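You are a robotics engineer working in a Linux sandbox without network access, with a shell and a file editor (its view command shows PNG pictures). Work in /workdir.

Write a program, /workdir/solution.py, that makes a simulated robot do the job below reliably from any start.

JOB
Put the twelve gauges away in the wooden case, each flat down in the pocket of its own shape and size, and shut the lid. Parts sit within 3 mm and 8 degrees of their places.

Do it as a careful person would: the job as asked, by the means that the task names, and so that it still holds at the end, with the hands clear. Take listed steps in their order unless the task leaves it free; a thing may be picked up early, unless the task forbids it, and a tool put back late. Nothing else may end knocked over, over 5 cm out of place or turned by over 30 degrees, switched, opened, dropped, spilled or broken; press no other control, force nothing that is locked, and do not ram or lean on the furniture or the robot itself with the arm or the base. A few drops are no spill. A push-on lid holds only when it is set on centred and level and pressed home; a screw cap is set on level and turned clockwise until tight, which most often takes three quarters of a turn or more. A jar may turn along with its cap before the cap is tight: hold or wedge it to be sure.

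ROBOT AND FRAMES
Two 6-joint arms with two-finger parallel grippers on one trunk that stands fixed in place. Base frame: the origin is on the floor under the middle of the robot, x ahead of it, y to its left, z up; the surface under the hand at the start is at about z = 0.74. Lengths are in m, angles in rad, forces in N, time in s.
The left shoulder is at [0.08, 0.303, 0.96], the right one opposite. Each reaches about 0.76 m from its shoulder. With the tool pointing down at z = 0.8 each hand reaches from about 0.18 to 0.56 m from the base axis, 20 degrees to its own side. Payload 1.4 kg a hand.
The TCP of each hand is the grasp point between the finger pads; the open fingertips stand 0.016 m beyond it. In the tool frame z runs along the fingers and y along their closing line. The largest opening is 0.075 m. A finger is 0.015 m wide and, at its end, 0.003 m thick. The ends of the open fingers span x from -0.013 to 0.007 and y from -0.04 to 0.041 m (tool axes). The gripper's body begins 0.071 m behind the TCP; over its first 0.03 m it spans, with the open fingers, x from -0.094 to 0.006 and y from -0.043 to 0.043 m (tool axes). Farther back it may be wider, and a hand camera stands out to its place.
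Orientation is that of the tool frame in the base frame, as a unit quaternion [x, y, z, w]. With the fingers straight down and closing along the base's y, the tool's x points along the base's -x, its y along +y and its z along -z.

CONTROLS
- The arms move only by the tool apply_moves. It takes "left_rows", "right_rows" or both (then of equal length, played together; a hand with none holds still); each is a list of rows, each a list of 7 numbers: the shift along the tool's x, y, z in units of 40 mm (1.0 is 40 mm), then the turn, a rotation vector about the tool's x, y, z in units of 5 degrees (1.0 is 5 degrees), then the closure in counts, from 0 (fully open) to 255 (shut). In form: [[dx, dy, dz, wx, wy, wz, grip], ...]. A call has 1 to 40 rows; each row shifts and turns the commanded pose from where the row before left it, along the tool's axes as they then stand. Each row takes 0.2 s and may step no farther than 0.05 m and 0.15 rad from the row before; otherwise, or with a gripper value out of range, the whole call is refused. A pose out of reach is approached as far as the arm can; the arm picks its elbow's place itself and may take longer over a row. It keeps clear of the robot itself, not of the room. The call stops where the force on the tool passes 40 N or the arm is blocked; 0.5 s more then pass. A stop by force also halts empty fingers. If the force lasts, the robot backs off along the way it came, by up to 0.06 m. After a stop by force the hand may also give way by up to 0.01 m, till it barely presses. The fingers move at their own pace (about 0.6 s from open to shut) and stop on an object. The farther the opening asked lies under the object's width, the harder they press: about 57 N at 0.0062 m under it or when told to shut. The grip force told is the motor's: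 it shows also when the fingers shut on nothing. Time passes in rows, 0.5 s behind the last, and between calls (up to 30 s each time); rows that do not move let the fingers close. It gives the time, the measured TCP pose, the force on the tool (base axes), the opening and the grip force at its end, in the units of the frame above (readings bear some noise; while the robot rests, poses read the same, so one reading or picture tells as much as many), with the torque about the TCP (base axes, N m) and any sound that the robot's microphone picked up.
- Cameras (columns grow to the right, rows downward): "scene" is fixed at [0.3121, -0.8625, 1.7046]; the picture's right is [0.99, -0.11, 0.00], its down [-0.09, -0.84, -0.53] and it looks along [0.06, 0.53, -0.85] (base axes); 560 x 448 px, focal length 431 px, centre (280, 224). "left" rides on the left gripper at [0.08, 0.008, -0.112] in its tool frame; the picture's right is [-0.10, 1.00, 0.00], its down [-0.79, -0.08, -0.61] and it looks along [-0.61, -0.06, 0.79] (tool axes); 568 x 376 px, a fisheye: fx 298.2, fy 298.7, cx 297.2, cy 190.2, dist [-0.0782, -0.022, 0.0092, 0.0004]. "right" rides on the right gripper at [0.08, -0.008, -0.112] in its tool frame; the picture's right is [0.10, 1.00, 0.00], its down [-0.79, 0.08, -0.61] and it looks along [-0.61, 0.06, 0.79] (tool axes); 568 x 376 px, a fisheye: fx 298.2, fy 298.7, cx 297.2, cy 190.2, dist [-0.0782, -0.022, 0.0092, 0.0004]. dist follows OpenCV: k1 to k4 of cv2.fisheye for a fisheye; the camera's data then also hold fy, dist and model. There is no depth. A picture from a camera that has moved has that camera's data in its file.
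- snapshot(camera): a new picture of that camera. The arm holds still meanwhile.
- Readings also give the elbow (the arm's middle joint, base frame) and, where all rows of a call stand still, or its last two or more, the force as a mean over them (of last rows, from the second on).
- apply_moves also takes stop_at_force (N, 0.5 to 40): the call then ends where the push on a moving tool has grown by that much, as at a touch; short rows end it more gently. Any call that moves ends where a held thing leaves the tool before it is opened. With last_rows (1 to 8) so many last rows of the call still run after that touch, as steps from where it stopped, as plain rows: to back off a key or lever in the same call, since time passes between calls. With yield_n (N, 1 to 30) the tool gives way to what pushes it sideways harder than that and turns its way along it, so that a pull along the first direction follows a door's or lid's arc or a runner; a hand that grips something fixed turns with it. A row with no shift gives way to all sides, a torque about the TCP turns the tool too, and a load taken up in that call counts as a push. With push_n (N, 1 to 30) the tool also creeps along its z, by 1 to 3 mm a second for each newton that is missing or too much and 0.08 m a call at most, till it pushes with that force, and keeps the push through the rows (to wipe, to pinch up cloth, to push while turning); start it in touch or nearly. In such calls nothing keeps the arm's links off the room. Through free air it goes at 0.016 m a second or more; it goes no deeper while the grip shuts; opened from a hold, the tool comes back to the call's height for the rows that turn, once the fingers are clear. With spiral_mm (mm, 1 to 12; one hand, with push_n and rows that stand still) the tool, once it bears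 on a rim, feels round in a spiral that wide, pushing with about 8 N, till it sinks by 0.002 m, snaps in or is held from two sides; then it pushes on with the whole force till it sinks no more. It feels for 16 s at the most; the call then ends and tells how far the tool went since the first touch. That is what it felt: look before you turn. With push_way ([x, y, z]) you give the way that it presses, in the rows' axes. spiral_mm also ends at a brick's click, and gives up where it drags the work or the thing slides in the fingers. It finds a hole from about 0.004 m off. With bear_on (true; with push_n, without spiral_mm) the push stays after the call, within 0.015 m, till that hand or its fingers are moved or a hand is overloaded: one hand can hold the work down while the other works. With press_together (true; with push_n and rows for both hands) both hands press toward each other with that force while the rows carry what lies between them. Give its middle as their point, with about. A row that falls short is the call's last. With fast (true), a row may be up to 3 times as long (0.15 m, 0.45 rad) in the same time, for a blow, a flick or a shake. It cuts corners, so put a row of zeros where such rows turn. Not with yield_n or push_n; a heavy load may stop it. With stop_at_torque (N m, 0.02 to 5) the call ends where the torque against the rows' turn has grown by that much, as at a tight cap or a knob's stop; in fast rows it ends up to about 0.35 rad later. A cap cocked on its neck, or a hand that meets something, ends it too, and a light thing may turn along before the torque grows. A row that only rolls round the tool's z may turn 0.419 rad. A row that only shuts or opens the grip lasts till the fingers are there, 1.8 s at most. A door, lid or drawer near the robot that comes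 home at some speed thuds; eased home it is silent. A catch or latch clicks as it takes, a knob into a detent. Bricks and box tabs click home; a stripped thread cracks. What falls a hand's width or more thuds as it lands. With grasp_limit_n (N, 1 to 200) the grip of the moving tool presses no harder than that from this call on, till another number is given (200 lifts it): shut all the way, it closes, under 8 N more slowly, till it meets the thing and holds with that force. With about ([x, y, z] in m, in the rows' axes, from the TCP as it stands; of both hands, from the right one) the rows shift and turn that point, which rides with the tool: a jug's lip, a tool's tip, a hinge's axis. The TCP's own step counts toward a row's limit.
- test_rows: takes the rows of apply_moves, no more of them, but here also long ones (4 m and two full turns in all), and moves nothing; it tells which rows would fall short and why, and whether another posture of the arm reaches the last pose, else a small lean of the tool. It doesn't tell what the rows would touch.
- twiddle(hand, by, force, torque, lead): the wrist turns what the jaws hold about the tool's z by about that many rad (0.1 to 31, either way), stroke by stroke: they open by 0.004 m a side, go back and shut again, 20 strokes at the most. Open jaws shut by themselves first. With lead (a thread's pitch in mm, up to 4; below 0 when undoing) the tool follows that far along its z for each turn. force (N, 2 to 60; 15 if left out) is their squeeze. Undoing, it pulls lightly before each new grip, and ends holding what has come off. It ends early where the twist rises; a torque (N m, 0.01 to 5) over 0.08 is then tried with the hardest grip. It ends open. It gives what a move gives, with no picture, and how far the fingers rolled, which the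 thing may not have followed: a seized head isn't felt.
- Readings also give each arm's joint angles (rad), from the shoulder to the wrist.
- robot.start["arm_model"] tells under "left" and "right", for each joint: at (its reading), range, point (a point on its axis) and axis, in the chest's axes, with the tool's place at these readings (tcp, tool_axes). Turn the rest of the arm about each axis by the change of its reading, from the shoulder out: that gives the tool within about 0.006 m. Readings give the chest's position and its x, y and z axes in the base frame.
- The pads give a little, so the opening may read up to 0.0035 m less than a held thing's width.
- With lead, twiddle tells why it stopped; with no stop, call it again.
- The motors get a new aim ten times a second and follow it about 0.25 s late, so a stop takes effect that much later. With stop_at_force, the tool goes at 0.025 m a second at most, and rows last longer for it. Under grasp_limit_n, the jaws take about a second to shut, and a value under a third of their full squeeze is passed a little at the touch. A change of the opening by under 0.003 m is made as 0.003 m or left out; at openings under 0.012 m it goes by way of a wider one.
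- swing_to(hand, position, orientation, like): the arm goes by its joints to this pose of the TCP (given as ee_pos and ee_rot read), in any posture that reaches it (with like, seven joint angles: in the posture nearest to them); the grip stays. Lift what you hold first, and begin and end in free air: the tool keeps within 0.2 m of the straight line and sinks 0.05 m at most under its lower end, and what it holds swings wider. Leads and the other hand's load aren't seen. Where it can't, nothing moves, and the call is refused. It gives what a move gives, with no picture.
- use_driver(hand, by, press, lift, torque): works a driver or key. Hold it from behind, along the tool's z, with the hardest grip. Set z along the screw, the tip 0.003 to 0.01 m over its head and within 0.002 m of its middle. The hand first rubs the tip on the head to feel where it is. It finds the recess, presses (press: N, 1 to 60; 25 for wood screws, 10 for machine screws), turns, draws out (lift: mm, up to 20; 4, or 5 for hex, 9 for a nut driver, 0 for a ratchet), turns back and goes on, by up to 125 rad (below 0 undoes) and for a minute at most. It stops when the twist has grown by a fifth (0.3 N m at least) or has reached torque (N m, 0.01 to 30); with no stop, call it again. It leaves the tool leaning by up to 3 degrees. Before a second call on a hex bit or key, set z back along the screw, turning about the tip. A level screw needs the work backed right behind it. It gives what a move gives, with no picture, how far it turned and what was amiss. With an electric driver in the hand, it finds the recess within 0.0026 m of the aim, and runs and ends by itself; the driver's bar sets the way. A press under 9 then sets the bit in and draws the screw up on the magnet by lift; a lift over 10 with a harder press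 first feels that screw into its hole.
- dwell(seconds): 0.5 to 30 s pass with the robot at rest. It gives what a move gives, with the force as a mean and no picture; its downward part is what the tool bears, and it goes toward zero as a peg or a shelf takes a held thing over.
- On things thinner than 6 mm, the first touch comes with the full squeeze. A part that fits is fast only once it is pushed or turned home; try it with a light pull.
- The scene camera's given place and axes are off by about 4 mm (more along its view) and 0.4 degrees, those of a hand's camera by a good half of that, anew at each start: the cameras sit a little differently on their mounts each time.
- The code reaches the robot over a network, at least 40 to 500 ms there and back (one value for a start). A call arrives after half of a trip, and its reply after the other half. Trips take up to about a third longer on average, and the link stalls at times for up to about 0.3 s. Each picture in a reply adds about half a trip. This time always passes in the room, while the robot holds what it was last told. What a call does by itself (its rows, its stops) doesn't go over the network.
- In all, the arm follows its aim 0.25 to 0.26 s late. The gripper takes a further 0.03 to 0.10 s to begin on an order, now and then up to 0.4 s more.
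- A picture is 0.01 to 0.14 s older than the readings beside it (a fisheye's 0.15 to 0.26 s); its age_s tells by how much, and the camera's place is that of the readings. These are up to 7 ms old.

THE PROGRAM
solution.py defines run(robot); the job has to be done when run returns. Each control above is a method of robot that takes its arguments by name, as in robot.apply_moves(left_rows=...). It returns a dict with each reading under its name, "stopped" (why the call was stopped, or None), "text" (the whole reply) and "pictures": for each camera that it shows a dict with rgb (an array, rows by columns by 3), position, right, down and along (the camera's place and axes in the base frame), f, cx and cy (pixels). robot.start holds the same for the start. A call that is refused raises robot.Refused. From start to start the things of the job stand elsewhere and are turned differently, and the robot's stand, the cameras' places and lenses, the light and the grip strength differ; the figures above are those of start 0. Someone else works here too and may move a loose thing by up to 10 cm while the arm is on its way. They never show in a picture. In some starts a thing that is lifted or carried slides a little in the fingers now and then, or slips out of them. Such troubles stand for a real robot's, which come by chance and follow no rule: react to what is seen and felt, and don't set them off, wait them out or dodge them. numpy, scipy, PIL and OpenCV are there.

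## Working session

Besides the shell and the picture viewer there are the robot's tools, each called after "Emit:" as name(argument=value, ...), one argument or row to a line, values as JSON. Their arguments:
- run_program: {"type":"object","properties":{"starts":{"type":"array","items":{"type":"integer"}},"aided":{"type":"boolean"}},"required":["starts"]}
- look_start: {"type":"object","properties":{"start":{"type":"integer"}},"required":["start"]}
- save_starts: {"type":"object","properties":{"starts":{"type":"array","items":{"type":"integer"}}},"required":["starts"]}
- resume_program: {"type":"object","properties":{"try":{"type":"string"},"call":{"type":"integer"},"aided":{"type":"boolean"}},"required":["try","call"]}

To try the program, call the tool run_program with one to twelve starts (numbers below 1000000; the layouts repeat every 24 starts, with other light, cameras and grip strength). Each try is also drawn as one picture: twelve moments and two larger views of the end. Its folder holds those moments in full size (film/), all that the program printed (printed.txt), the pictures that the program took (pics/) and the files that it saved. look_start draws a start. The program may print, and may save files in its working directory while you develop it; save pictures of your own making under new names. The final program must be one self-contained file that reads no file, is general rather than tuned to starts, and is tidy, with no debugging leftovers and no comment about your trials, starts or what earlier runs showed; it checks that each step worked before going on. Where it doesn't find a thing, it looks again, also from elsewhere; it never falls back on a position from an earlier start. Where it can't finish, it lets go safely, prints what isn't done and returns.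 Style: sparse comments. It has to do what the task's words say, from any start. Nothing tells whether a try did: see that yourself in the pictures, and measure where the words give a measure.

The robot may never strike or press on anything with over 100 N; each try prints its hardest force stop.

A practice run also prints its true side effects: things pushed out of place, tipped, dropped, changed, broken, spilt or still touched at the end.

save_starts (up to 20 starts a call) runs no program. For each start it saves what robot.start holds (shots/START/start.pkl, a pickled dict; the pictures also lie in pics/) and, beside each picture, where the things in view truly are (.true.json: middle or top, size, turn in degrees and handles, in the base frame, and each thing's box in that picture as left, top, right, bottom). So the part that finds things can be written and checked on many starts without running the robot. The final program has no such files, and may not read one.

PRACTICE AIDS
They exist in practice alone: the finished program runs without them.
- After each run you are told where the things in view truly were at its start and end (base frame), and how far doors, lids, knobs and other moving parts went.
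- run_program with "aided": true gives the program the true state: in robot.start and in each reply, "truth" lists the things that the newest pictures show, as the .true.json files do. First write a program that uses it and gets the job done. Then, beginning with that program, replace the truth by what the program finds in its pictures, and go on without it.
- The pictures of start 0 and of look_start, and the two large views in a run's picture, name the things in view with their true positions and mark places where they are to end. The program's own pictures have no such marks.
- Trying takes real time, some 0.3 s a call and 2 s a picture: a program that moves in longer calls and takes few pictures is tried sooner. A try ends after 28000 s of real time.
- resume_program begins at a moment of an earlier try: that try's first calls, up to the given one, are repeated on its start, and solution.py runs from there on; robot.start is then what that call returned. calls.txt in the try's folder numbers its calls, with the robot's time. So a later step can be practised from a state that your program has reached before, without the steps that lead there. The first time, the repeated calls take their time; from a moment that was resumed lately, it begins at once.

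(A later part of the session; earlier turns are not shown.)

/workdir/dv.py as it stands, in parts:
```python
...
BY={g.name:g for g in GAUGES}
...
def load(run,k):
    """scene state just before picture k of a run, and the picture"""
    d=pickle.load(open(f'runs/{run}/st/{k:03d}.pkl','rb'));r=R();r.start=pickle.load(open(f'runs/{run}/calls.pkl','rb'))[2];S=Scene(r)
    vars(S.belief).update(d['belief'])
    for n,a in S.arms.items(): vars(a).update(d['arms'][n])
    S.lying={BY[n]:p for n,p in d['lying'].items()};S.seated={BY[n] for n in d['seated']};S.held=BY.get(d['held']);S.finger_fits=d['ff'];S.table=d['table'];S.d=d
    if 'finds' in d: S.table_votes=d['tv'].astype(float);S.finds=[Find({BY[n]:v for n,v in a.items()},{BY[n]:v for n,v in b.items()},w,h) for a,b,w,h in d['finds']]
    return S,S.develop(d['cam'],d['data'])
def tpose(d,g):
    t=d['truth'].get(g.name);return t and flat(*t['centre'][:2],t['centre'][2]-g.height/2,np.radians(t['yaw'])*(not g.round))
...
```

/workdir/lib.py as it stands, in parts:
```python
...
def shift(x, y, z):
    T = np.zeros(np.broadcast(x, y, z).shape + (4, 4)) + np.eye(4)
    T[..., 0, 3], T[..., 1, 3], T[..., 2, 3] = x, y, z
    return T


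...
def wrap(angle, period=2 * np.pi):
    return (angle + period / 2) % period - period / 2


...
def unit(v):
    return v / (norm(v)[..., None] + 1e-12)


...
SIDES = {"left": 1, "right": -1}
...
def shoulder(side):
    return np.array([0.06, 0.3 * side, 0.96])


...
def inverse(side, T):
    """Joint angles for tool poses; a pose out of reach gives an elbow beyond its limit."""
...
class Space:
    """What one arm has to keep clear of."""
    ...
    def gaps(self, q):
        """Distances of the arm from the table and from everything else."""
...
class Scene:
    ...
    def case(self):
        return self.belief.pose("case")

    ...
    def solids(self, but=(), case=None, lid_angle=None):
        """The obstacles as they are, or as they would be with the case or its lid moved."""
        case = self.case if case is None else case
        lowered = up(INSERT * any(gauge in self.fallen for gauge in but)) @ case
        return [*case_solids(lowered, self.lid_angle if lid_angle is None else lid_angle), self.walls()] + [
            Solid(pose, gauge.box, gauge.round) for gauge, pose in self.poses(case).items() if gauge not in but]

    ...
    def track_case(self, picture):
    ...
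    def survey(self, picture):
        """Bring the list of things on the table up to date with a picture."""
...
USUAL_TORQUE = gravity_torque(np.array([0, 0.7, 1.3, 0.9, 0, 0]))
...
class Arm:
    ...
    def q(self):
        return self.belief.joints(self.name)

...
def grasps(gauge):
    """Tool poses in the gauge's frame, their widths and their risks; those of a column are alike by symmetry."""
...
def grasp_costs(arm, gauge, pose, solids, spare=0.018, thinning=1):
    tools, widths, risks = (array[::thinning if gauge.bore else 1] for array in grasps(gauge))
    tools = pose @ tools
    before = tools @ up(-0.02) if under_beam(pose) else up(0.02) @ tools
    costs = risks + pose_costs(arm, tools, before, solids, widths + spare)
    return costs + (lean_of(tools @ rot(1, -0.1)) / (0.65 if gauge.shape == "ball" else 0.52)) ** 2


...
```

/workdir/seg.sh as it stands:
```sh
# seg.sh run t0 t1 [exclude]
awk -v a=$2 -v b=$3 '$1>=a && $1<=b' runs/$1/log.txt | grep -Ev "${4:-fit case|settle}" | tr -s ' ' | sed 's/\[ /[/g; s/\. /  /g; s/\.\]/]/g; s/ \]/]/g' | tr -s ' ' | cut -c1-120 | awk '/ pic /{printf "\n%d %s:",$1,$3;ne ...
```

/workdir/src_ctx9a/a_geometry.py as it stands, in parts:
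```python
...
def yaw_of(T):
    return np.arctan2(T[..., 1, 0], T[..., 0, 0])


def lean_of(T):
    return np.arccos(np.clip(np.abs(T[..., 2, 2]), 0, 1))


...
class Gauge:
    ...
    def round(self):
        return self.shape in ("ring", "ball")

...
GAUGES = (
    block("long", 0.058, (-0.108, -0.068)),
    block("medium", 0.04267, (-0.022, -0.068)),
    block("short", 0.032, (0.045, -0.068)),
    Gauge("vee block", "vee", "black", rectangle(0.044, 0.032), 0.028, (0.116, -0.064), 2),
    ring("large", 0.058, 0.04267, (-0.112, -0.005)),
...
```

```bash
cd /workdir && cat src/b_kinematics.py src/c_belief.py; cat t66.py t68.py
```

```text
# ---------------------------------------------------------------- kinematics

SIDES = {"left": 1, "right": -1}
UPPER_ARM, FOREARM, ELBOW_BEND, WRIST = 0.264, 0.25224, 0.24018, 0.0739
WRIST_TO_TCP = np.array([0.044, 0.0, 0.1664])
JOINT_LOW = np.array([-1.7, -0.8, 0.52, -1.47, -1.42, -1.99])
JOINT_HIGH = np.array([1.7, 1.95, 2.75, 1.47, 1.42, 1.99])
JOINT_SLACK = np.array([0.2, 0.05, 0.08, 0.035, 0.07, 0.035])
JOINT_STOPS = np.array([[-2.0, -1.2, 0.26, -1.53, -1.53, -2.053], [2.0, 2.05, 2.9, 1.53, 1.53, 2.053]])
PARKED = {side: np.array([0.35 * side, -0.35, 1.95, 1.25, 0.0, 0.0]) for side in SIDES.values()}
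WIDE = 0.075
PINCH = np.array([-0.001, 0.0, 0.008])
LENS = np.array([0.08, 0.0, -0.112])
FINGERTIP = np.array([[-0.011, 0.0, 0.015], [0.006, 0.0, 0.015]])


def shoulder(side):
    return np.array([0.06, 0.3 * side, 0.96])


def links(side, q):
    """Frames of the upper arm, forearm, wrist and tool."""
    upper = flat(*shoulder(side), q[..., 0]) @ shift(0.02, 0, 0) @ rot(1, q[..., 1])
    fore = upper @ up(UPPER_ARM) @ rot(1, q[..., 2] - ELBOW_BEND)
    wrist = fore @ up(FOREARM) @ rot(1, q[..., 3] + ELBOW_BEND)
    tool = wrist @ up(WRIST) @ rot(0, q[..., 4]) @ rot(2, q[..., 5]) @ shift(*WRIST_TO_TCP)
    return upper, fore, wrist, tool


def forward(side, q):
    return links(side, np.asarray(q))[3]


def inverse(side, T):
    """Joint angles for tool poses; a pose out of reach gives an elbow beyond its limit."""
    w = T[..., :3, 3] - T[..., :3, :3] @ WRIST_TO_TCP - shoulder(side)
    swing = np.arctan2(w[..., 1], w[..., 0])
    R = rot(2, -swing) @ T
    pitch = np.arctan2(R[..., 0, 2], R[..., 2, 2]) % (2 * np.pi)
    out = norm(w[..., :2]) - 0.02 - WRIST * np.sin(pitch)
    rise = w[..., 2] - WRIST * np.cos(pitch)
    cosine = (out ** 2 + rise ** 2 - UPPER_ARM ** 2 - FOREARM ** 2) / (2 * UPPER_ARM * FOREARM)
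    bend = np.arccos(np.clip(cosine, -1, 1))
    lift = np.arctan2(out, rise) - np.arctan2(FOREARM * np.sin(bend), UPPER_ARM + FOREARM * np.cos(bend))
    elbow = bend + ELBOW_BEND
    return np.stack([swing, lift, elbow, pitch - lift - elbow, -np.arcsin(np.clip(R[..., 1, 2], -1, 1)),
                     np.arctan2(R[..., 1, 0], R[..., 1, 1])], -1)


def aim(yaw, tilt, bank=0.0):
    """Tool pose about its pinch point: fingers down, then tilted toward `yaw` and banked sideways."""
    return rot(2, yaw) @ rot(0, bank) @ rot(1, np.pi - np.asarray(tilt)) @ shift(*-PINCH)


def grid(*axes):
    return [a.ravel() for a in np.meshgrid(*axes, indexing="ij")]


# ---------------------------------------------------------------- clearance

LINK_BALLS = (
    np.array([[0, 0, 0.13, 0.045], [0, 0, 0.2, 0.047], [0, 0, 0.264, 0.055]]),
    np.array([[-0.05, 0, 0.05, 0.05], [-0.036, 0, 0.105, 0.043], [-0.024, 0, 0.155, 0.042],
              [-0.012, 0, 0.205, 0.044]]),
    np.array([[0, 0, 0, 0.046], [-0.07, 0, 0.072, 0.049], [0, 0, 0.06, 0.04]]),
)
HAND_BALLS = np.array([
    [-0.044, 0, -0.125, 0.038], [-0.074, 0.026, -0.082, 0.029], [-0.074, -0.026, -0.082, 0.029],
    [-0.014, 0.026, -0.082, 0.029], [-0.014, -0.026, -0.082, 0.029], [0.008, 0, -0.122, 0.014],
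    [0.032, 0, -0.121, 0.014], [0.056, 0, -0.12, 0.014], [0.086, 0, -0.12, 0.021]])
# x, distance from the pad, z, radius
FINGER_BALLS = np.array([
    [0.002, 0.001, 0.0125, 0.0035], [0.003, 0.002, 0.0, 0.0035], [-0.01, 0.002, 0.0, 0.0035],
    [0.002, 0.004, -0.015, 0.006], [-0.02, 0.004, -0.015, 0.006], [-0.001, 0.008, -0.032, 0.01],
    [-0.03, 0.006, -0.032, 0.01], [-0.005, 0.012, -0.055, 0.017], [-0.031, 0.012, -0.057, 0.016],
    [-0.057, 0.011, -0.059, 0.016], [-0.083, 0.01, -0.062, 0.016]])
TRUNK_BOXES = (((-0.08, -0.435, 0.785), (0.168, 0.435, 0.848)), ((-0.08, -0.04, 0.8), (0.01, 0.04, 1.8)),
               ((0.01, 0.25, 0.8), (0.125, 0.35, 1.01)), ((0.01, -0.35, 0.8), (0.125, -0.25, 1.01)))


def arm_balls(side, q, opening, load=None):
    """Centres and radii of balls that cover the arm and what it holds."""
    fingers = [(FINGER_BALLS + [0, opening / 2, 0, 0]) * [1, s, 1, 1] for s in (1, -1)]
    groups = LINK_BALLS + (np.vstack([HAND_BALLS, *fingers] + ([] if load is None else [load])),)
    centres = [carry(frame, group[:, :3]) for frame, group in zip(links(side, q), groups)]
    return np.concatenate(centres, -2), np.concatenate([group[:, 3] for group in groups])


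def load_balls(gauge, in_hand):
    if gauge.shape == "ball":
        return np.c_[carry(in_hand, np.array([[0, 0, gauge.radius]])), gauge.radius]
    outline = gauge.outline[::3] if gauge.round else gauge.outline
    points = np.c_[outline - 0.006 * unit(outline), np.full(len(outline), 0.008)]
    return np.c_[carry(in_hand, points), np.full(len(points), 0.008)]


@dataclass
class Solid:
    """A box, or the upright cylinder inside it."""
    frame: np.ndarray
    box: tuple
    round: bool = False

    def distance(self, points):
        low, high = np.array(self.box)
        local = np.abs(carry(inv(self.frame), points.reshape(-1, 3)) - (low + high) / 2).T
        if self.round:
            local[0], local[1] = np.hypot(local[0], local[1]), -1
        gap = local - (high - low)[:, None] / 2
        outside = np.sqrt(np.sum(np.maximum(gap, 0) ** 2, 0))
        return (outside + np.minimum(gap.max(0), 0)).reshape(points.shape[:-1])

    def corners(self):
        return carry(self.frame, corners(*self.box))


@dataclass
class Walls:
    outline: np.ndarray

    def distance(self, points):
        return inset(self.outline, points)


def case_solids(case, lid_angle):
    lid = case @ lid_frame(lid_angle)
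    return [Solid(case, CASE_BOX), Solid(lid, LID_BOX), Solid(lid, TAB_BOX)]


TRUNK = [Solid(np.eye(4), box) for box in TRUNK_BOXES]


class Space:
    """What one arm has to keep clear of."""

    def __init__(self, arm, solids, opening, load=None, other_q=None):
        self.side, self.error, self.solids, self.opening, self.load = arm.side, arm.usual_error, solids, opening, load
        self.other_arm = arm_balls(-arm.side, PARKED[-arm.side] if other_q is None else other_q, WIDE)

    def gaps(self, q):
        """Distances of the arm from the table and from everything else."""
        centres, radii = arm_balls(self.side, q, self.opening, self.load)
        others, sizes = self.other_arm
        squares = np.sum(centres ** 2, -1)[..., None] + np.sum(others ** 2, -1) - 2 * centres @ others.T
        nearest = np.min([solid.distance(centres) for solid in self.solids]
                         + [(np.sqrt(np.abs(squares)) - sizes).min(2) - 0.025], 0)
        # The robot guards its own body by the joints' readings, not by their true angles.
        as_read = arm_balls(self.side, q - self.error, self.opening, self.load)[0]
        nearest[:, 3:] = np.min([nearest[:, 3:], TRUNK[0].distance(as_read[:, 3:]) - 0.005]
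                                + [solid.distance(centres[:, 3:]) for solid in TRUNK], 0)
        own = norm(centres[:, 10:, None] - centres[:, None, :6]) - radii[:6]
        nearest[:, 10:] = np.minimum(nearest[:, 10:], own.min(2) + 0.012)
        return (centres[..., 2] - radii).min(1) - TABLE, (nearest - radii).min(1)

    def clearance(self, q):
        return np.minimum(*self.gaps(q))

    def headroom(self, q):
        """Clearance for travel, which keeps well above whatever lies on the table."""
        table, rest = self.gaps(q)
        return np.minimum(0.38 * table, rest)
# ---------------------------------------------------------------- estimation

# Mean and spread, in mrad, of the terms by which a joint's true angle differs from its reading.
JOINT_ERRORS = {
    "offset": ((0, 0, 0, 0, 0, 0), (15, 10, 25, 40, 35, 25)),
    "sag": ((0, 1, 4.5, 8, 18, 20), (1, 0.7, 3, 4, 10, 10)),
    "backlash": ((-2.6, -1.1, -1, -1, -1, -1.4), (0.7, 0.7, 0.7, 0.7, 0.7, 0.7)),
    "ripple": ((0, 0, 0, 0, 0, 0), (3.5, 4, 5, 5, 4, 5)),
}
LINK_MASSES = ((1.47, (0, 0, 0.132)), (0.98, (0, 0, 0.126)), (0.87, (0, 0, 0.064)), (0.7, (-0.04, 0, -0.09)))


def adjoint(T):
    R = T[:3, :3]
    return np.block([[R, np.cross(T[:3, 3], R.T).T], [np.zeros((3, 3)), R]])


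def gravity_torque(q):
    frames = links(1, q[..., None, :] + 1e-5 * np.eye(7, 6))
    energy = sum(mass * frame[..., 2, :] @ (*at, 1) for (mass, at), frame in zip(LINK_MASSES, frames))
    return 9.81e5 * (energy[..., 6:] - energy[..., :6])


def on_table(position, turn, height=0.0):
    return np.array([position, position, height, 0, 0, turn])


class Belief:
    """Kalman filter over the poses of things and cameras and the reading errors of the joints."""

    def __init__(self):
        self.slot, self.value, self.parent = {}, {}, {}
        self.reading, self.heading, self.force = {}, {}, {}
        self.P = np.zeros((0, 0))
        for hand in SIDES:
            self.heading[hand], self.force[hand] = np.zeros(6), np.zeros(3)
            for term, (mean, spread) in JOINT_ERRORS.items():
                self.put((hand, term), np.array(mean) / 1000, np.array(spread) / 1000)

    def put(self, name, value, spread, parent=None):
        if name not in self.slot:
            self.slot[name] = slice(len(self.P), len(self.P) + 6)
            self.P = np.pad(self.P, (0, 6))
        self.value[name], self.parent[name] = value, parent
        self.P[self.slot[name]] = self.P[:, self.slot[name]] = 0
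        self.loosen(name, spread)

    def loosen(self, name, spread):
        self.P[self.slot[name], self.slot[name]] += np.diag(np.square(spread)) if np.ndim(spread) == 1 else spread

    def read(self, hand, q):
        step = np.abs(q - self.reading.get(hand, q))
        self.reading[hand] = q
        kept = np.exp(-step / 0.4 - np.minimum(5 * step, 0.03))
        slot = self.slot[hand, "ripple"]
        self.value[hand, "ripple"] *= kept
        self.P[slot] *= kept[:, None]
        self.P[:, slot] *= kept
        self.loosen((hand, "ripple"), np.sqrt(1 - kept ** 2) * JOINT_ERRORS["ripple"][1] / 1000)

    def exerted(self, hand, q):
        """Joint torques that go into the force which the tool is meant to exert."""
        work = forward(SIDES[hand], q[..., None, :] + 1e-5 * np.eye(7, 6))[..., :3, 3] @ self.force[hand]
        return 1e5 * (work[..., :6] - work[..., 6:])

    def factors(self, hand, q, heading):
        return {"offset": 1, "sag": gravity_torque(q) - self.exerted(hand, q), "backlash": heading, "ripple": 1}

    def error(self, hand, q, heading=0):
        return sum(self.value[hand, term] * factor for term, factor in self.factors(hand, q, heading).items())

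    def joints(self, hand):
        return self.reading[hand] + self.error(hand, self.reading[hand], self.heading[hand])

    def pose(self, name):
        if name is None:
            return np.eye(4)
        if name in SIDES:
            return forward(SIDES[name], self.joints(name))
        return self.pose(self.parent[name]) @ self.value[name]

    def twists(self, name):
        """How a frame moves in the room with each entry of the state."""
        J = np.zeros((6, len(self.P)))
        if name in SIDES:
            nudged = forward(SIDES[name], self.joints(name) + 1e-6 * np.eye(6))
            screws = to_vector(nudged @ inv(self.pose(name))).T / 1e-6
            for term, factor in self.factors(name, self.reading[name], self.heading[name]).items():
                J[:, self.slot[name, term]] = screws * factor
        elif name is not None:
            J = self.twists(self.parent[name])
            J[:, self.slot[name]] = adjoint(self.pose(name))
        return J

    def relative(self, name, viewer):
        T = self.pose(name)
        return inv(self.pose(viewer)) @ T, adjoint(inv(T)) @ (self.twists(name) - self.twists(viewer))

    def attach(self, name, parent):
        T, H = self.relative(name, parent)
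        change = np.eye(len(self.P))
        change[self.slot[name]] = H
        self.P = change @ self.P @ change.T
        self.value[name], self.parent[name] = T, parent

    def correct(self, H, surprise, noise):
        gain = np.linalg.solve(H @ self.P @ H.T + noise, H @ self.P).T
        step = gain @ surprise
        self.P -= gain @ H @ self.P
        self.P = (self.P + self.P.T) / 2
        for name, slot in self.slot.items():
            value = self.value[name]
            self.value[name] = value + step[slot] if value.ndim == 1 else value @ from_vector(step[slot])
from rp import *
def state(run):
    J=job(run);S=J.scene;d=pickle.load(open(f'v/{run}.pkl','rb'));vars(S.belief).update(d['belief']);S.lying={BY[n]:p for n,p in d['lying'].items()};S.table=d['table'];return J,S
def table(J,g,side,sol,n=12):
    a=J.scene.arms[side];c=grasp_costs(a,g,J.scene.lying[g],sol);T,w,r=grasps(g)
    for i in np.argsort(c.ravel())[:n]:
        i=np.unravel_index(i,c.shape)
        if c[i]==np.inf: break
        P=J.scene.lying[g]@T[i];q=inverse(a.side,P)
        print('  %.1f risk %.2f lean %.0f'%(c[i],r[i],np.degrees(lean_of(P))),P[:3,2].round(2).tolist(),'w',w[i],'q',q.round(2).tolist(),'gaps',I(np.ravel(Space(a,sol,w[i]+.018).gaps(q[None]))))
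if __name__=='__main__':
    J,S=state('020_start110');g=BY['vee block'];table(J,g,'right',S.solids(GAUGES))
    g=BY['short gauge block'];print();table(J,g,'left',S.solids(GAUGES),4);table(J,g,'right',S.solids(GAUGES),4)
    J,S=state('020_start111');g=BY['medium master sphere'];print();table(J,g,'left',S.solids(GAUGES))
    J,S=state('020_start119');g=BY['medium gauge block'];print();table(J,g,'right',S.solids(GAUGES,lid_angle=0.));print();table(J,g,'right',[])
"""Monte Carlo: how often each gauge has no grasp at all"""
import sys;args=sys.argv[1:];sys.argv=sys.argv[:1]
from mock import *
import mock
def lay(i):
    J=setup(i);S=J.scene;T=dict(W.true);J.begin();rg=np.random.default_rng(i);out={};case=S.case
    for n in range(24):
        for h in SIDES: S.belief.value[h,'offset']=rg.normal(0,1.1,6)*JOINT_ERRORS['offset'][1]/1000
        d=shift(*rg.normal(0,0.006,2),0);S.lying={g:d@p for g,p in T.items()};S.belief.value['case']=d@case
        for g in T:
            if g is REST or n>1 and max(out[g][0][0],out[g][1][0])<2.5: continue
            out.setdefault(g,[]).append([min(J.fetch_cost(g,S.solids(GAUGES,lid_angle=a)) for a in (0.,LID_OPEN)),J.fetch_cost(g,S.solids(GAUGES)[3:])])
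    return '\n'.join('%d %s %s median %.1f inf with case %d, without %d of 24'%(i,g.name,np.round(T[g][:2,3]*1e3),np.median(np.array(c)[:,0]),*np.isinf(c).sum(0)) for g,c in out.items() if np.isinf(c).any() or np.median(np.array(c)[:,0])>5)
import multiprocessing as mp
with mp.get_context('fork').Pool(2,maxtasksperchild=1) as P:
    for l in P.imap(lay,[int(a) for a in args] or range(24)):
        if l: print(l,flush=True)
```

```bash
cd /workdir && ./seg.sh 022_start119 1021 1040 '  seek|settle' | cut -c1-330; cat > t71.py <<'EOF'
from dv import *
I=lambda a:np.round(np.array(a)*1e3).astype(int).tolist()
def table(S,g,side,sol,n=8,pose=None):
    pose=S.lying[g] if pose is None else pose
    a=S.arms[side];c=grasp_costs(a,g,pose,sol);T,w,r=grasps(g)
    print(g.name,'at',I(pose[:3,3]),np.degrees(yaw_of(pose)).round(),'true',I(tpose(S.d,g)[:3,3]),np.degrees(yaw_of(tpose(S.d,g))).round(),'err',I(a.usual_error))
    for i in np.argsort(c.ravel())[:n]:
        i=np.unravel_index(i,c.shape)
        if c[i]==np.inf: break
        P=pose@T[i];q=inverse(a.side,P)
        print('  %.1f risk %.2f lean %.0f'%(c[i],r[i],np.degrees(lean_of(P))),P[:3,2].round(2).tolist(),'w',w[i],'q',q.round(2).tolist(),'gaps',I(np.ravel(Space(a,sol,w[i]+.018).gaps(q[None]))))
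if __name__=='__main__':
    run,k,n,side=sys.argv[1:5]
    S,p=load(run,int(k));g=BY[n];table(S,g,side,S.solids(GAUGES))
    S.track_case(p);S.survey(p);table(S,g,side,S.solids(GAUGES));table(S,g,side,S.solids(GAUGES)[3:])
EOF
python3 t71.py 022_start135 40 'medium master sphere' left; grep -n "GAUGES = " -A32 src/a_geometry.py
```

```text
1021 112: fit lid 76/85 [0.9 -1.7 -2.3 3.7 3.8 -5.6] == medium gauge block right tilt 52 cost 13.0 [360 260] cpu 101 mem 225/2343 extra 2 !mgb 16mm 0deg ends [32.2 8.7]
1033 113: TROUBLE the medium gauge block is not where it was @prepare>clear_the_way>transfer>pick>take == prepare [-2.4 -19.4 9.2] cpu 102 mem 225/2388 extra 2 == lid right [0.1 112 ] 0.05 [-0 -229 16.5] ends [12.3 32 ]
medium master sphere at [720, 163, 740] -0.0 true [737, 174, 740] 0.0 err [-31, -24, 30, -61, -20, 12]
  2.8 risk 0.00 lean 48 [0.72, -0.19, -0.67] w 0.035 q [-0.19, 1.32, 0.77, 0.21, 0.05, 0.05] gaps [9, 5]
  2.8 risk 0.25 lean 48 [0.72, -0.19, -0.67] w 0.035 q [-0.19, 1.31, 0.79, 0.2, 0.05, 0.05] gaps [10, 7]
  2.8 risk 0.25 lean 48 [0.74, -0.0, -0.67] w 0.035 q [-0.24, 1.33, 0.75, 0.24, -0.18, -0.16] gaps [10, 7]
  2.8 risk 0.00 lean 48 [0.74, -0.0, -0.67] w 0.035 q [-0.24, 1.34, 0.73, 0.25, -0.18, -0.16] gaps [9, 5]
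  3.0 risk 0.25 lean 48 [0.64, -0.37, -0.67] w 0.035 q [-0.15, 1.36, 0.67, 0.31, 0.28, 0.26] gaps [10, 7]
  3.1 risk 0.00 lean 48 [0.64, -0.37, -0.67] w 0.035 q [-0.15, 1.38, 0.65, 0.32, 0.28, 0.26] gaps [9, 5]
  3.3 risk 0.25 lean 49 [0.74, -0.14, -0.65] w 0.035 q [-0.19, 1.28, 0.86, 0.14, -0.0, -0.28] gaps [4, 6]
  3.3 risk 0.25 lean 49 [0.71, -0.25, -0.65] w 0.035 q [-0.2, 1.28, 0.87, 0.14, 0.11, 0.37] gaps [4, 6]
medium master sphere at [720, 163, 740] -0.0 true [737, 174, 740] 0.0 err [-31, -24, 30, -61, -20, 12]
  2.8 risk 0.00 lean 48 [0.72, -0.19, -0.67] w 0.035 q [-0.19, 1.32, 0.77, 0.21, 0.05, 0.05] gaps [9, 5]
  2.8 risk 0.25 lean 48 [0.72, -0.19, -0.67] w 0.035 q [-0.19, 1.31, 0.79, 0.2, 0.05, 0.05] gaps [10, 7]
  2.8 risk 0.25 lean 48 [0.74, -0.0, -0.67] w 0.035 q [-0.24, 1.33, 0.75, 0.24, -0.18, -0.16] gaps [10, 7]
  2.8 risk 0.00 lean 48 [0.74, -0.0, -0.67] w 0.035 q [-0.24, 1.34, 0.73, 0.25, -0.18, -0.16] gaps [9, 5]
  3.0 risk 0.25 lean 48 [0.64, -0.37, -0.67] w 0.035 q [-0.15, 1.36, 0.67, 0.31, 0.28, 0.26] gaps [10, 7]
  3.1 risk 0.00 lean 48 [0.64, -0.37, -0.67] w 0.035 q [-0.15, 1.38, 0.65, 0.32, 0.28, 0.26] gaps [9, 5]
  3.3 risk 0.25 lean 49 [0.74, -0.14, -0.65] w 0.035 q [-0.19, 1.28, 0.86, 0.14, -0.0, -0.28] gaps [4, 6]
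  3.3 risk 0.25 lean 49 [0.71, -0.25, -0.65] w 0.035 q [-0.2, 1.28, 0.87, 0.14, 0.11, 0.37] gaps [4, 6]
medium master sphere at [720, 163, 740] -0.0 true [737, 174, 740] 0.0 err [-31, -24, 30, -61, -20, 12]
  2.8 risk 0.00 lean 48 [0.72, -0.19, -0.67] w 0.035 q [-0.19, 1.32, 0.77, 0.21, 0.05, 0.05] gaps [9, 5]
  2.8 risk 0.25 lean 48 [0.72, -0.19, -0.67] w 0.035 q [-0.19, 1.31, 0.79, 0.2, 0.05, 0.05] gaps [10, 7]
  2.8 risk 0.25 lean 48 [0.74, -0.0, -0.67] w 0.035 q [-0.24, 1.33, 0.75, 0.24, -0.18, -0.16] gaps [10, 7]
  2.8 risk 0.00 lean 48 [0.74, -0.0, -0.67] w 0.035 q [-0.24, 1.34, 0.73, 0.25, -0.18, -0.16] gaps [9, 5]
  3.0 risk 0.25 lean 48 [0.64, -0.37, -0.67] w 0.035 q [-0.15, 1.36, 0.67, 0.31, 0.28, 0.26] gaps [10, 7]
  3.1 risk 0.00 lean 48 [0.64, -0.37, -0.67] w 0.035 q [-0.15, 1.38, 0.65, 0.32, 0.28, 0.26] gaps [9, 5]
  3.3 risk 0.25 lean 49 [0.74, -0.14, -0.65] w 0.035 q [-0.19, 1.28, 0.86, 0.14, -0.0, -0.28] gaps [4, 6]
  3.3 risk 0.25 lean 49 [0.71, -0.25, -0.65] w 0.035 q [-0.2, 1.28, 0.87, 0.14, 0.11, 0.37] gaps [4, 6]
188:GAUGES = (
189-    block("long", 0.058, (-0.108, -0.068)),
190-    block("medium", 0.04267, (-0.022, -0.068)),
191-    block("short", 0.032, (0.045, -0.068)),
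192-    Gauge("vee block", "vee", "black", rectangle(0.044, 0.032), 0.028, (0.116, -0.064), 2),
193-    ring("large", 0.058, 0.04267, (-0.112, -0.005)),
194-    ring("medium", 0.047, 0.030, (-0.026, -0.005)),
195-    ring("small", 0.036, 0.020, (0.046, -0.005)),
196-    Gauge("hexagon gauge", "prism", "steel", polygon(0.02078, 6, np.pi / 6), 0.024, (0.116, 0.0), 6),
197-    Gauge("angle gauge", "prism", "brass", WEDGE, 0.024, (0.116, 0.066), 1, balance=-0.007),
198-    ball("large", "white", 0.04267, (-0.112, 0.068)),
199-    ball("medium", "steel", 0.035, (-0.036, 0.068)),
200-    ball("small", "brass", 0.028, (0.036, 0.068)),
201-)
202-REST = Gauge("sphere rest", "prism", "black", rectangle(0.17, 0.044), 0.012, None, 2)
```

```bash
cd /workdir && cat > t72.py <<'EOF'
from t71 import *
for run,k,n,side in (('022_start135',40,'medium master sphere','left'),('022_start119',113,'medium gauge block','right'),('022_start143',16,'medium gauge block','right'),('022_start143',16,'medium master sphere','left'),('022_start111',30,'medium master sphere','left')):
    S,p=load(run,k);g=BY[n];a=S.arms[side];T=tpose(S.d,g);u=unit((T[:3,3]-shoulder(a.side))*[1,1,0])
    print(run,n,'true',I(T[:2,3]),np.degrees(yaw_of(T)).round(),'believed',I(S.lying[g][:2,3]) if g in S.lying else None,'case',I(S.case[:2,3]),I(S.d['truth']['gauge case']['centre'][:2]),I(a.usual_error))
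    for sol in (S.solids(GAUGES,lid_angle=0.),[]):
        print('   ',[round(grasp_costs(a,g,shift(*u*d/1e3)@T,sol).min(),1) for d in range(-12,28,4)])
    if k==113:
        S.track_case(p);S.survey(p);print('after',I(S.lying[g][:2,3]) if g in S.lying else None)
EOF
python3 t72.py | sed 's/np.float64//g'; python3 dv.py 022_start119 113 022_start135 31 32 33
```

```text
022_start135 medium master sphere true [737, 174] 0.0 believed [720, 163] case [538, -155] [538, -153] [-31, -24, 30, -61, -20, 12]
    [(2.9), (3.0), (3.3), (3.8), (4.5), (5.7), (6.4), (inf), (inf), (inf)]
    [(2.5), (2.6), (2.8), (2.9), (3.1), (3.4), (4.1), (4.8), (5.6), (6.3)]
022_start119 medium gauge block true [737, -168] 10.0 believed [739, -154] case [445, -71] [436, -87] [43, -17, 25, -92, 10, -1]
    [(inf), (inf), (5.9), (4.5), (4.2), (4.5), (5.7), (6.1), (inf), (inf)]
    [(3.4), (3.6), (3.9), (4.0), (4.1), (4.5), (5.7), (6.1), (inf), (inf)]
after [753, -140]
022_start143 medium gauge block true [737, -168] 10.0 believed [756, -159] case [445, -81] [428, -86] [13, -2, -3, -77, 7, -2]
    [(inf), (4.8), (4.3), (4.0), (4.0), (4.3), (5.4), (6.0), (6.7), (inf)]
    [(3.4), (3.5), (3.9), (3.9), (4.0), (4.3), (5.4), (6.0), (6.7), (inf)]
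022_start143 medium master sphere true [719, 113] 0.0 believed [732, 122] case [445, -81] [428, -86] [45, 66, -49, 36, 10, 24]
    [(2.5), (2.5), (2.7), (2.7), (3.1), (3.1), (3.1), (3.5), (4.2), (5.3)]
    [(2.4), (2.4), (2.5), (2.7), (2.8), (3.0), (3.1), (3.5), (4.2), (5.3)]
022_start111 medium master sphere true [737, 174] 0.0 believed [743, 163] case [543, -154] [543, -145] [-26, -23, 32, -61, -8, 20]
    [(2.9), (3.0), (3.4), (3.8), (4.5), (5.5), (6.2), (inf), (inf), (inf)]
    [(2.5), (2.6), (2.8), (2.9), (3.1), (3.4), (4.1), (4.8), (5.6), (6.3)]
```

View /workdir/v/m.png

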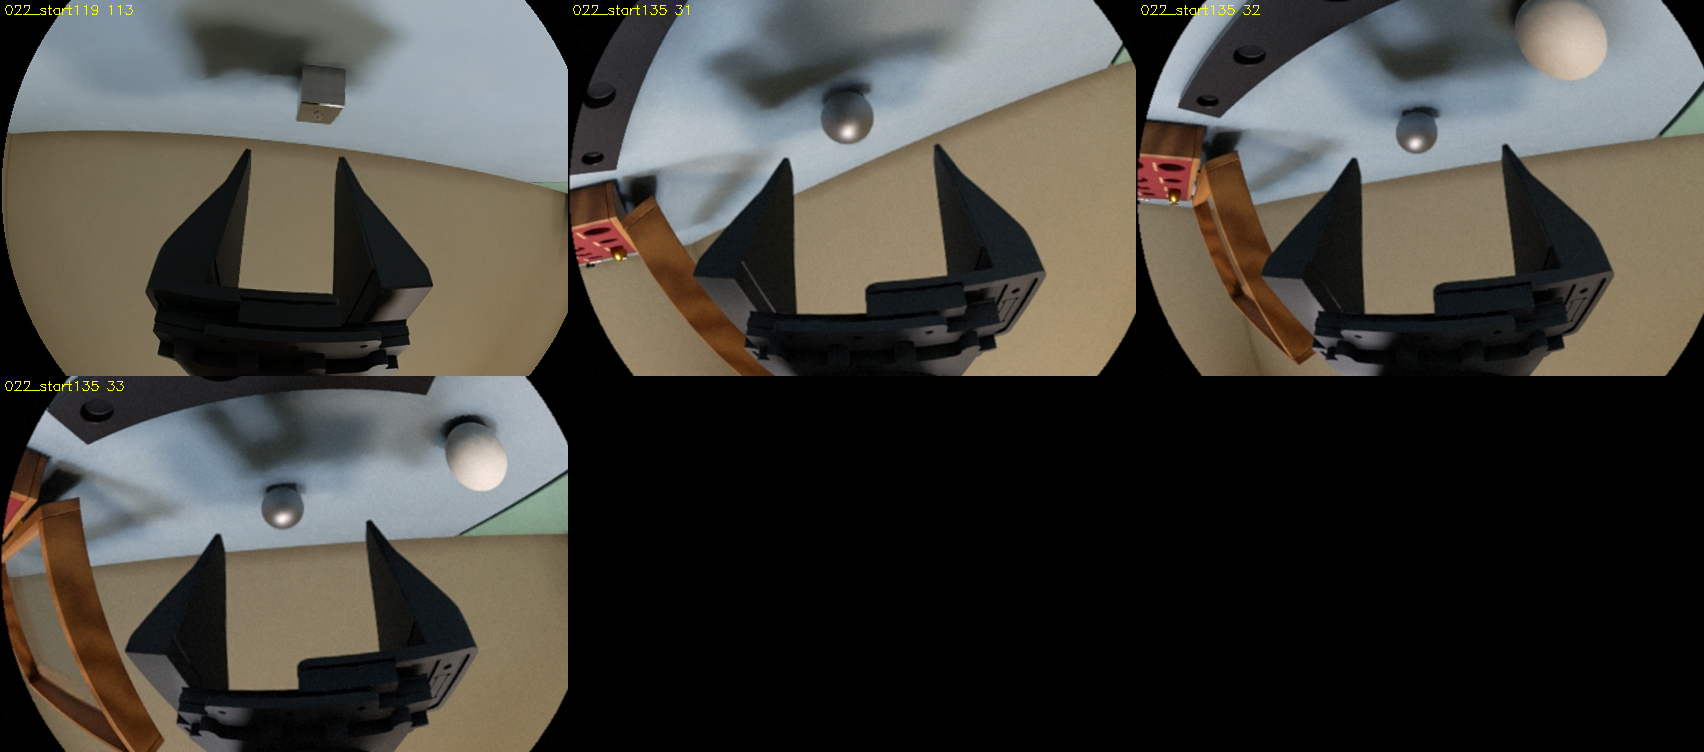

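```bash
cd /workdir && cat > t73.py <<'EOF'
from t71 import *
def drift(run,ks):
    for k in ks:
        d=pickle.load(open(f'runs/{run}/st/{k:03d}.pkl','rb'));v=d['belief']['value'];c=d['truth'].get('gauge case')
        print(k,d['cam'],'case-true',I(v['case'][:2,3]-c['centre'][:2]),I([wrap(yaw_of(v['case'])-np.radians(c['yaw']),np.pi)]),'true',I(c['centre'][:2]),*[I(v[h,'offset']+v[h,'sag']*USUAL_TORQUE) for h in SIDES])
if __name__=='__main__': drift(sys.argv[1],eval(sys.argv[2]))
EOF
python3 t73.py 022_start143 'range(4,19)'; python3 t73.py 022_start119 '[4,6,8,10,12,14,16,17,18,19,20,22,25,30,40,60,80,100,112,114]'; ./seg.sh 022_start143 0 136 '  seek|settle|ends' | cut -c1-250
```

```text
4 scene case-true [7, -1] [15] true [455, -88] [23, 49, -31, 39, 14, 7] [-20, -26, 18, -76, 2, -32]
5 right case-true [6, -1] [13] true [455, -88] [24, 48, -31, 39, 14, 8] [-20, -28, 20, -76, 2, -31]
6 right case-true [10, 3] [14] true [455, -88] [37, 53, -37, 39, 11, 21] [0, -21, 18, -78, -1, -12]
7 right case-true [10, 4] [15] true [456, -88] [39, 55, -38, 39, 11, 22] [3, -17, 12, -72, 0, -8]
8 right case-true [11, 4] [15] true [456, -88] [39, 55, -39, 39, 11, 22] [4, -16, 10, -70, 1, -7]
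9 scene case-true [11, 4] [15] true [456, -88] [40, 56, -39, 39, 11, 22] [5, -14, 8, -68, 1, -7]
10 right case-true [11, 4] [15] true [456, -88] [40, 56, -40, 39, 11, 22] [4, -14, 8, -68, 1, -7]
11 right case-true [11, 4] [15] true [456, -88] [39, 56, -40, 39, 11, 22] [4, -15, 7, -67, 2, -7]
12 right case-true [15, 5] [19] true [456, -88] [42, 64, -48, 37, 10, 21] [10, -5, -2, -74, 4, -5]
13 right case-true [16, 5] [19] true [456, -88] [44, 65, -48, 37, 10, 23] [11, -4, -1, -76, 5, -3]
14 scene case-true [16, 5] [15] true [428, -86] [45, 65, -49, 37, 10, 24] [12, -3, -2, -76, 6, -2]
15 right case-true [17, 5] [13] true [428, -86] [45, 65, -49, 37, 10, 24] [12, -3, -2, -76, 6, -2]
16 left case-true [17, 5] [13] true [428, -86] [45, 66, -49, 36, 10, 24] [13, -2, -3, -77, 7, -2]
17 left case-true [17, 5] [13] true [428, -86] [45, 66, -49, 36, 10, 24] [13, -2, -3, -77, 7, -2]
18 left case-true [15, 6] [18] true [428, -86] [37, 49, -54, 50, 14, -3] [15, -7, 5, -80, 7, -4]
4 scene case-true [6, 3] [16] true [455, -88] [37, 49, -42, 55, 17, 20] [-13, -34, 31, -82, -4, -27]
6 right case-true [10, 6] [16] true [455, -88] [52, 54, -50, 56, 15, 35] [9, -27, 29, -83, -6, -7]
8 scene case-true [11, 7] [16] true [455, -88] [55, 57, -52, 56, 15, 37] [12, -20, 22, -75, -6, -4]
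10 right case-true [12, 8] [16] true [455, -88] [57, 58, -54, 56, 14, 40] [16, -20, 22, -75, -2, -2]
12 scene case-true [11, 8] [16] true [456, -88] [57, 59, -55, 56, 14, 39] [16, -19, 21, -76, -1, -1]
14 right case-true [12, 8] [14] true [456, -88] [57, 60, -56, 57, 14, 40] [16, -19, 19, -76, 0, -2]
16 scene case-true [13, 6] [0] true [436, -87] [57, 66, -64, 57, 14, 37] [17, -9, 7, -78, 6, 1]
17 right case-true [14, 6] [8] true [436, -87] [57, 66, -64, 57, 14, 37] [17, -9, 7, -78, 6, 1]
18 left case-true [15, 6] [9] true [436, -87] [57, 67, -66, 57, 14, 37] [17, -7, 6, -78, 7, 1]
19 left case-true [15, 6] [9] true [436, -87] [57, 68, -66, 57, 14, 37] [17, -7, 6, -78, 7, 1]
20 left case-true [14, 7] [13] true [436, -87] [45, 56, -66, 64, 15, 20] [19, -10, 10, -80, 6, -1]
22 right case-true [12, 8] [16] true [436, -87] [46, 47, -63, 69, 16, 12] [23, -12, 13, -81, 6, 0]
25 right case-true [12, 7] [16] true [436, -87] [45, 46, -62, 69, 16, 11] [22, -13, 14, -81, 6, 0]
30 right case-true [13, 7] [17] true [436, -87] [45, 48, -64, 69, 16, 11] [23, -10, 13, -84, 9, -2]
40 left case-true [14, 8] [23] true [436, -87] [46, 45, -68, 76, 18, 5] [23, -14, 19, -90, 8, -5]
60 right case-true [10, 13] [33] true [436, -87] [59, 37, -60, 85, 19, 16] [36, -16, 22, -91, 9, 0]
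80 left case-true [9, 14] [36] true [436, -87] [62, 27, -36, 74, 20, 15] [40, -17, 25, -93, 9, 0]
100 left case-true [9, 15] [39] true [436, -87] [61, 25, -32, 72, 19, 12] [41, -18, 26, -92, 9, -1]
112 right case-true [9, 16] [36] true [436, -87] [61, 25, -30, 71, 19, 12] [43, -17, 25, -92, 9, -1]
114 right case-true [9, 16] [35] true [436, -87] [61, 25, -30, 71, 19, 12] [43, -17, 25, -92, 10, -1]

0 1:
0 2: fit left 25/26 [3.1 -0.1 -3.6 1.4 -1.2 -0.5]
0 3: fit right 26/26 [1.2 -0.2 1.3 -0.2 0.6 0.5] fit case 424/452 [7.9 4.6 -5.4 6.1 -0.1 -18.7] fit case 270/330 [6.3 -0 -1.5 31.7 4.1 -1.3] fit case 392/437 [-27.8 -18.5 -4.8 -110.4 61.4 5 ] fit lid 127/173 [-0.6 -0.4 0.2 1 -1.3 0.2]
12 4: fit case 448/471 [-0.3 0.2 0.2 0.1 0.2 -1.1] == prepare [0 0 0] cpu 14 mem 134/3069 extra 1 == lid right [111.8 0 ] 0.05 [0 -223.5 14 ]
30 5: fit right 26/26 [0 0 -0 0.2 -0.5 0.1] fit lid 83/139 [15.1 -8.2 8.3 3.3 19.7 -11.2]
38 6: fit lid 71/128 [1.2 -5.2 4.7 3.6 -2.8 0.1] miss [-3.5 -3.1 11.2 -2.2 -17.9 7.8]
45 7: fit lid 72/127 [0.4 -0.6 2 -6.1 -2.1 -0.8] miss [-3.8 -3.3 10.7 -0.4 -14.2 10.4]
52 8: fit lid 55/127 [-1 -2.4 2 6.2 -2.7 -0.2] miss [-0.6 -4.3 6.5 1.8 -14.3 3.4]
58 9: fit case 433/469 [-0.3 0.3 -0.1 0.1 0.2 -0.8] fit lid 126/173 [-0.4 -0.2 0.1 -32.1 -2 -0.4]
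63 10: fit lid 73/132 [-1.7 1.9 -0.4 -26.8 -4.2 -0.1] TROUBLE something holds the hand up @prepare>clear_the_way>swing>stroke>close_in == prepare [-1 -19.7 -0.1] cpu 31 mem 133/2395 extra 1 == slide right [-22 -93 -2.4] 6 2 expect [-0.6 -20 0 ] goal 
81 11: fit case 234/265 [3.2 5.1 4.3 -3.1 6.5 0.3]
87 12: fit case 219/262 [-2.5 1.2 1.3 -1 7.1 3.3] miss [-3.4 -1.7 -0.2 0.7 -6.1 -0.3]
92 13: fit case 212/256 [0.1 0.2 0.3 -1.3 1 -0.2] miss [-0.2 0.8 -0.2 -4 0.2 -2.8] drag 0 [-8.8 -0 0 ] [-11.9 1 -0.6] [25 -9.7 -9 ] 0.0243 drag 1 [-11.4 0.2 0 ] [-9.9 1 -1.4] [23.7 -9 -14.5] 0.0243 drag 1 [-13.6 0.4 0 ] [-10 1.2 -2 ] [27.9 -2 -17.4] 
112 14: fit case 418/439 [-0 0.5 0.1 0.4 0.3 -2.2]
113 15: fit case 256/287 [0.3 -0 0.5 -3.1 2.7 -0.2] moved [-2.6 -26.8 -5.9] == medium master sphere left tilt 0 cost 5.2 None cpu 42 mem 134/2416 extra 1
135 16: fit left 26/26 [-0 -0 0 0.6 0.2 -0.3] TROUBLE the medium master sphere is not to be seen @<lambda>>stow>transfer>pick>take
```

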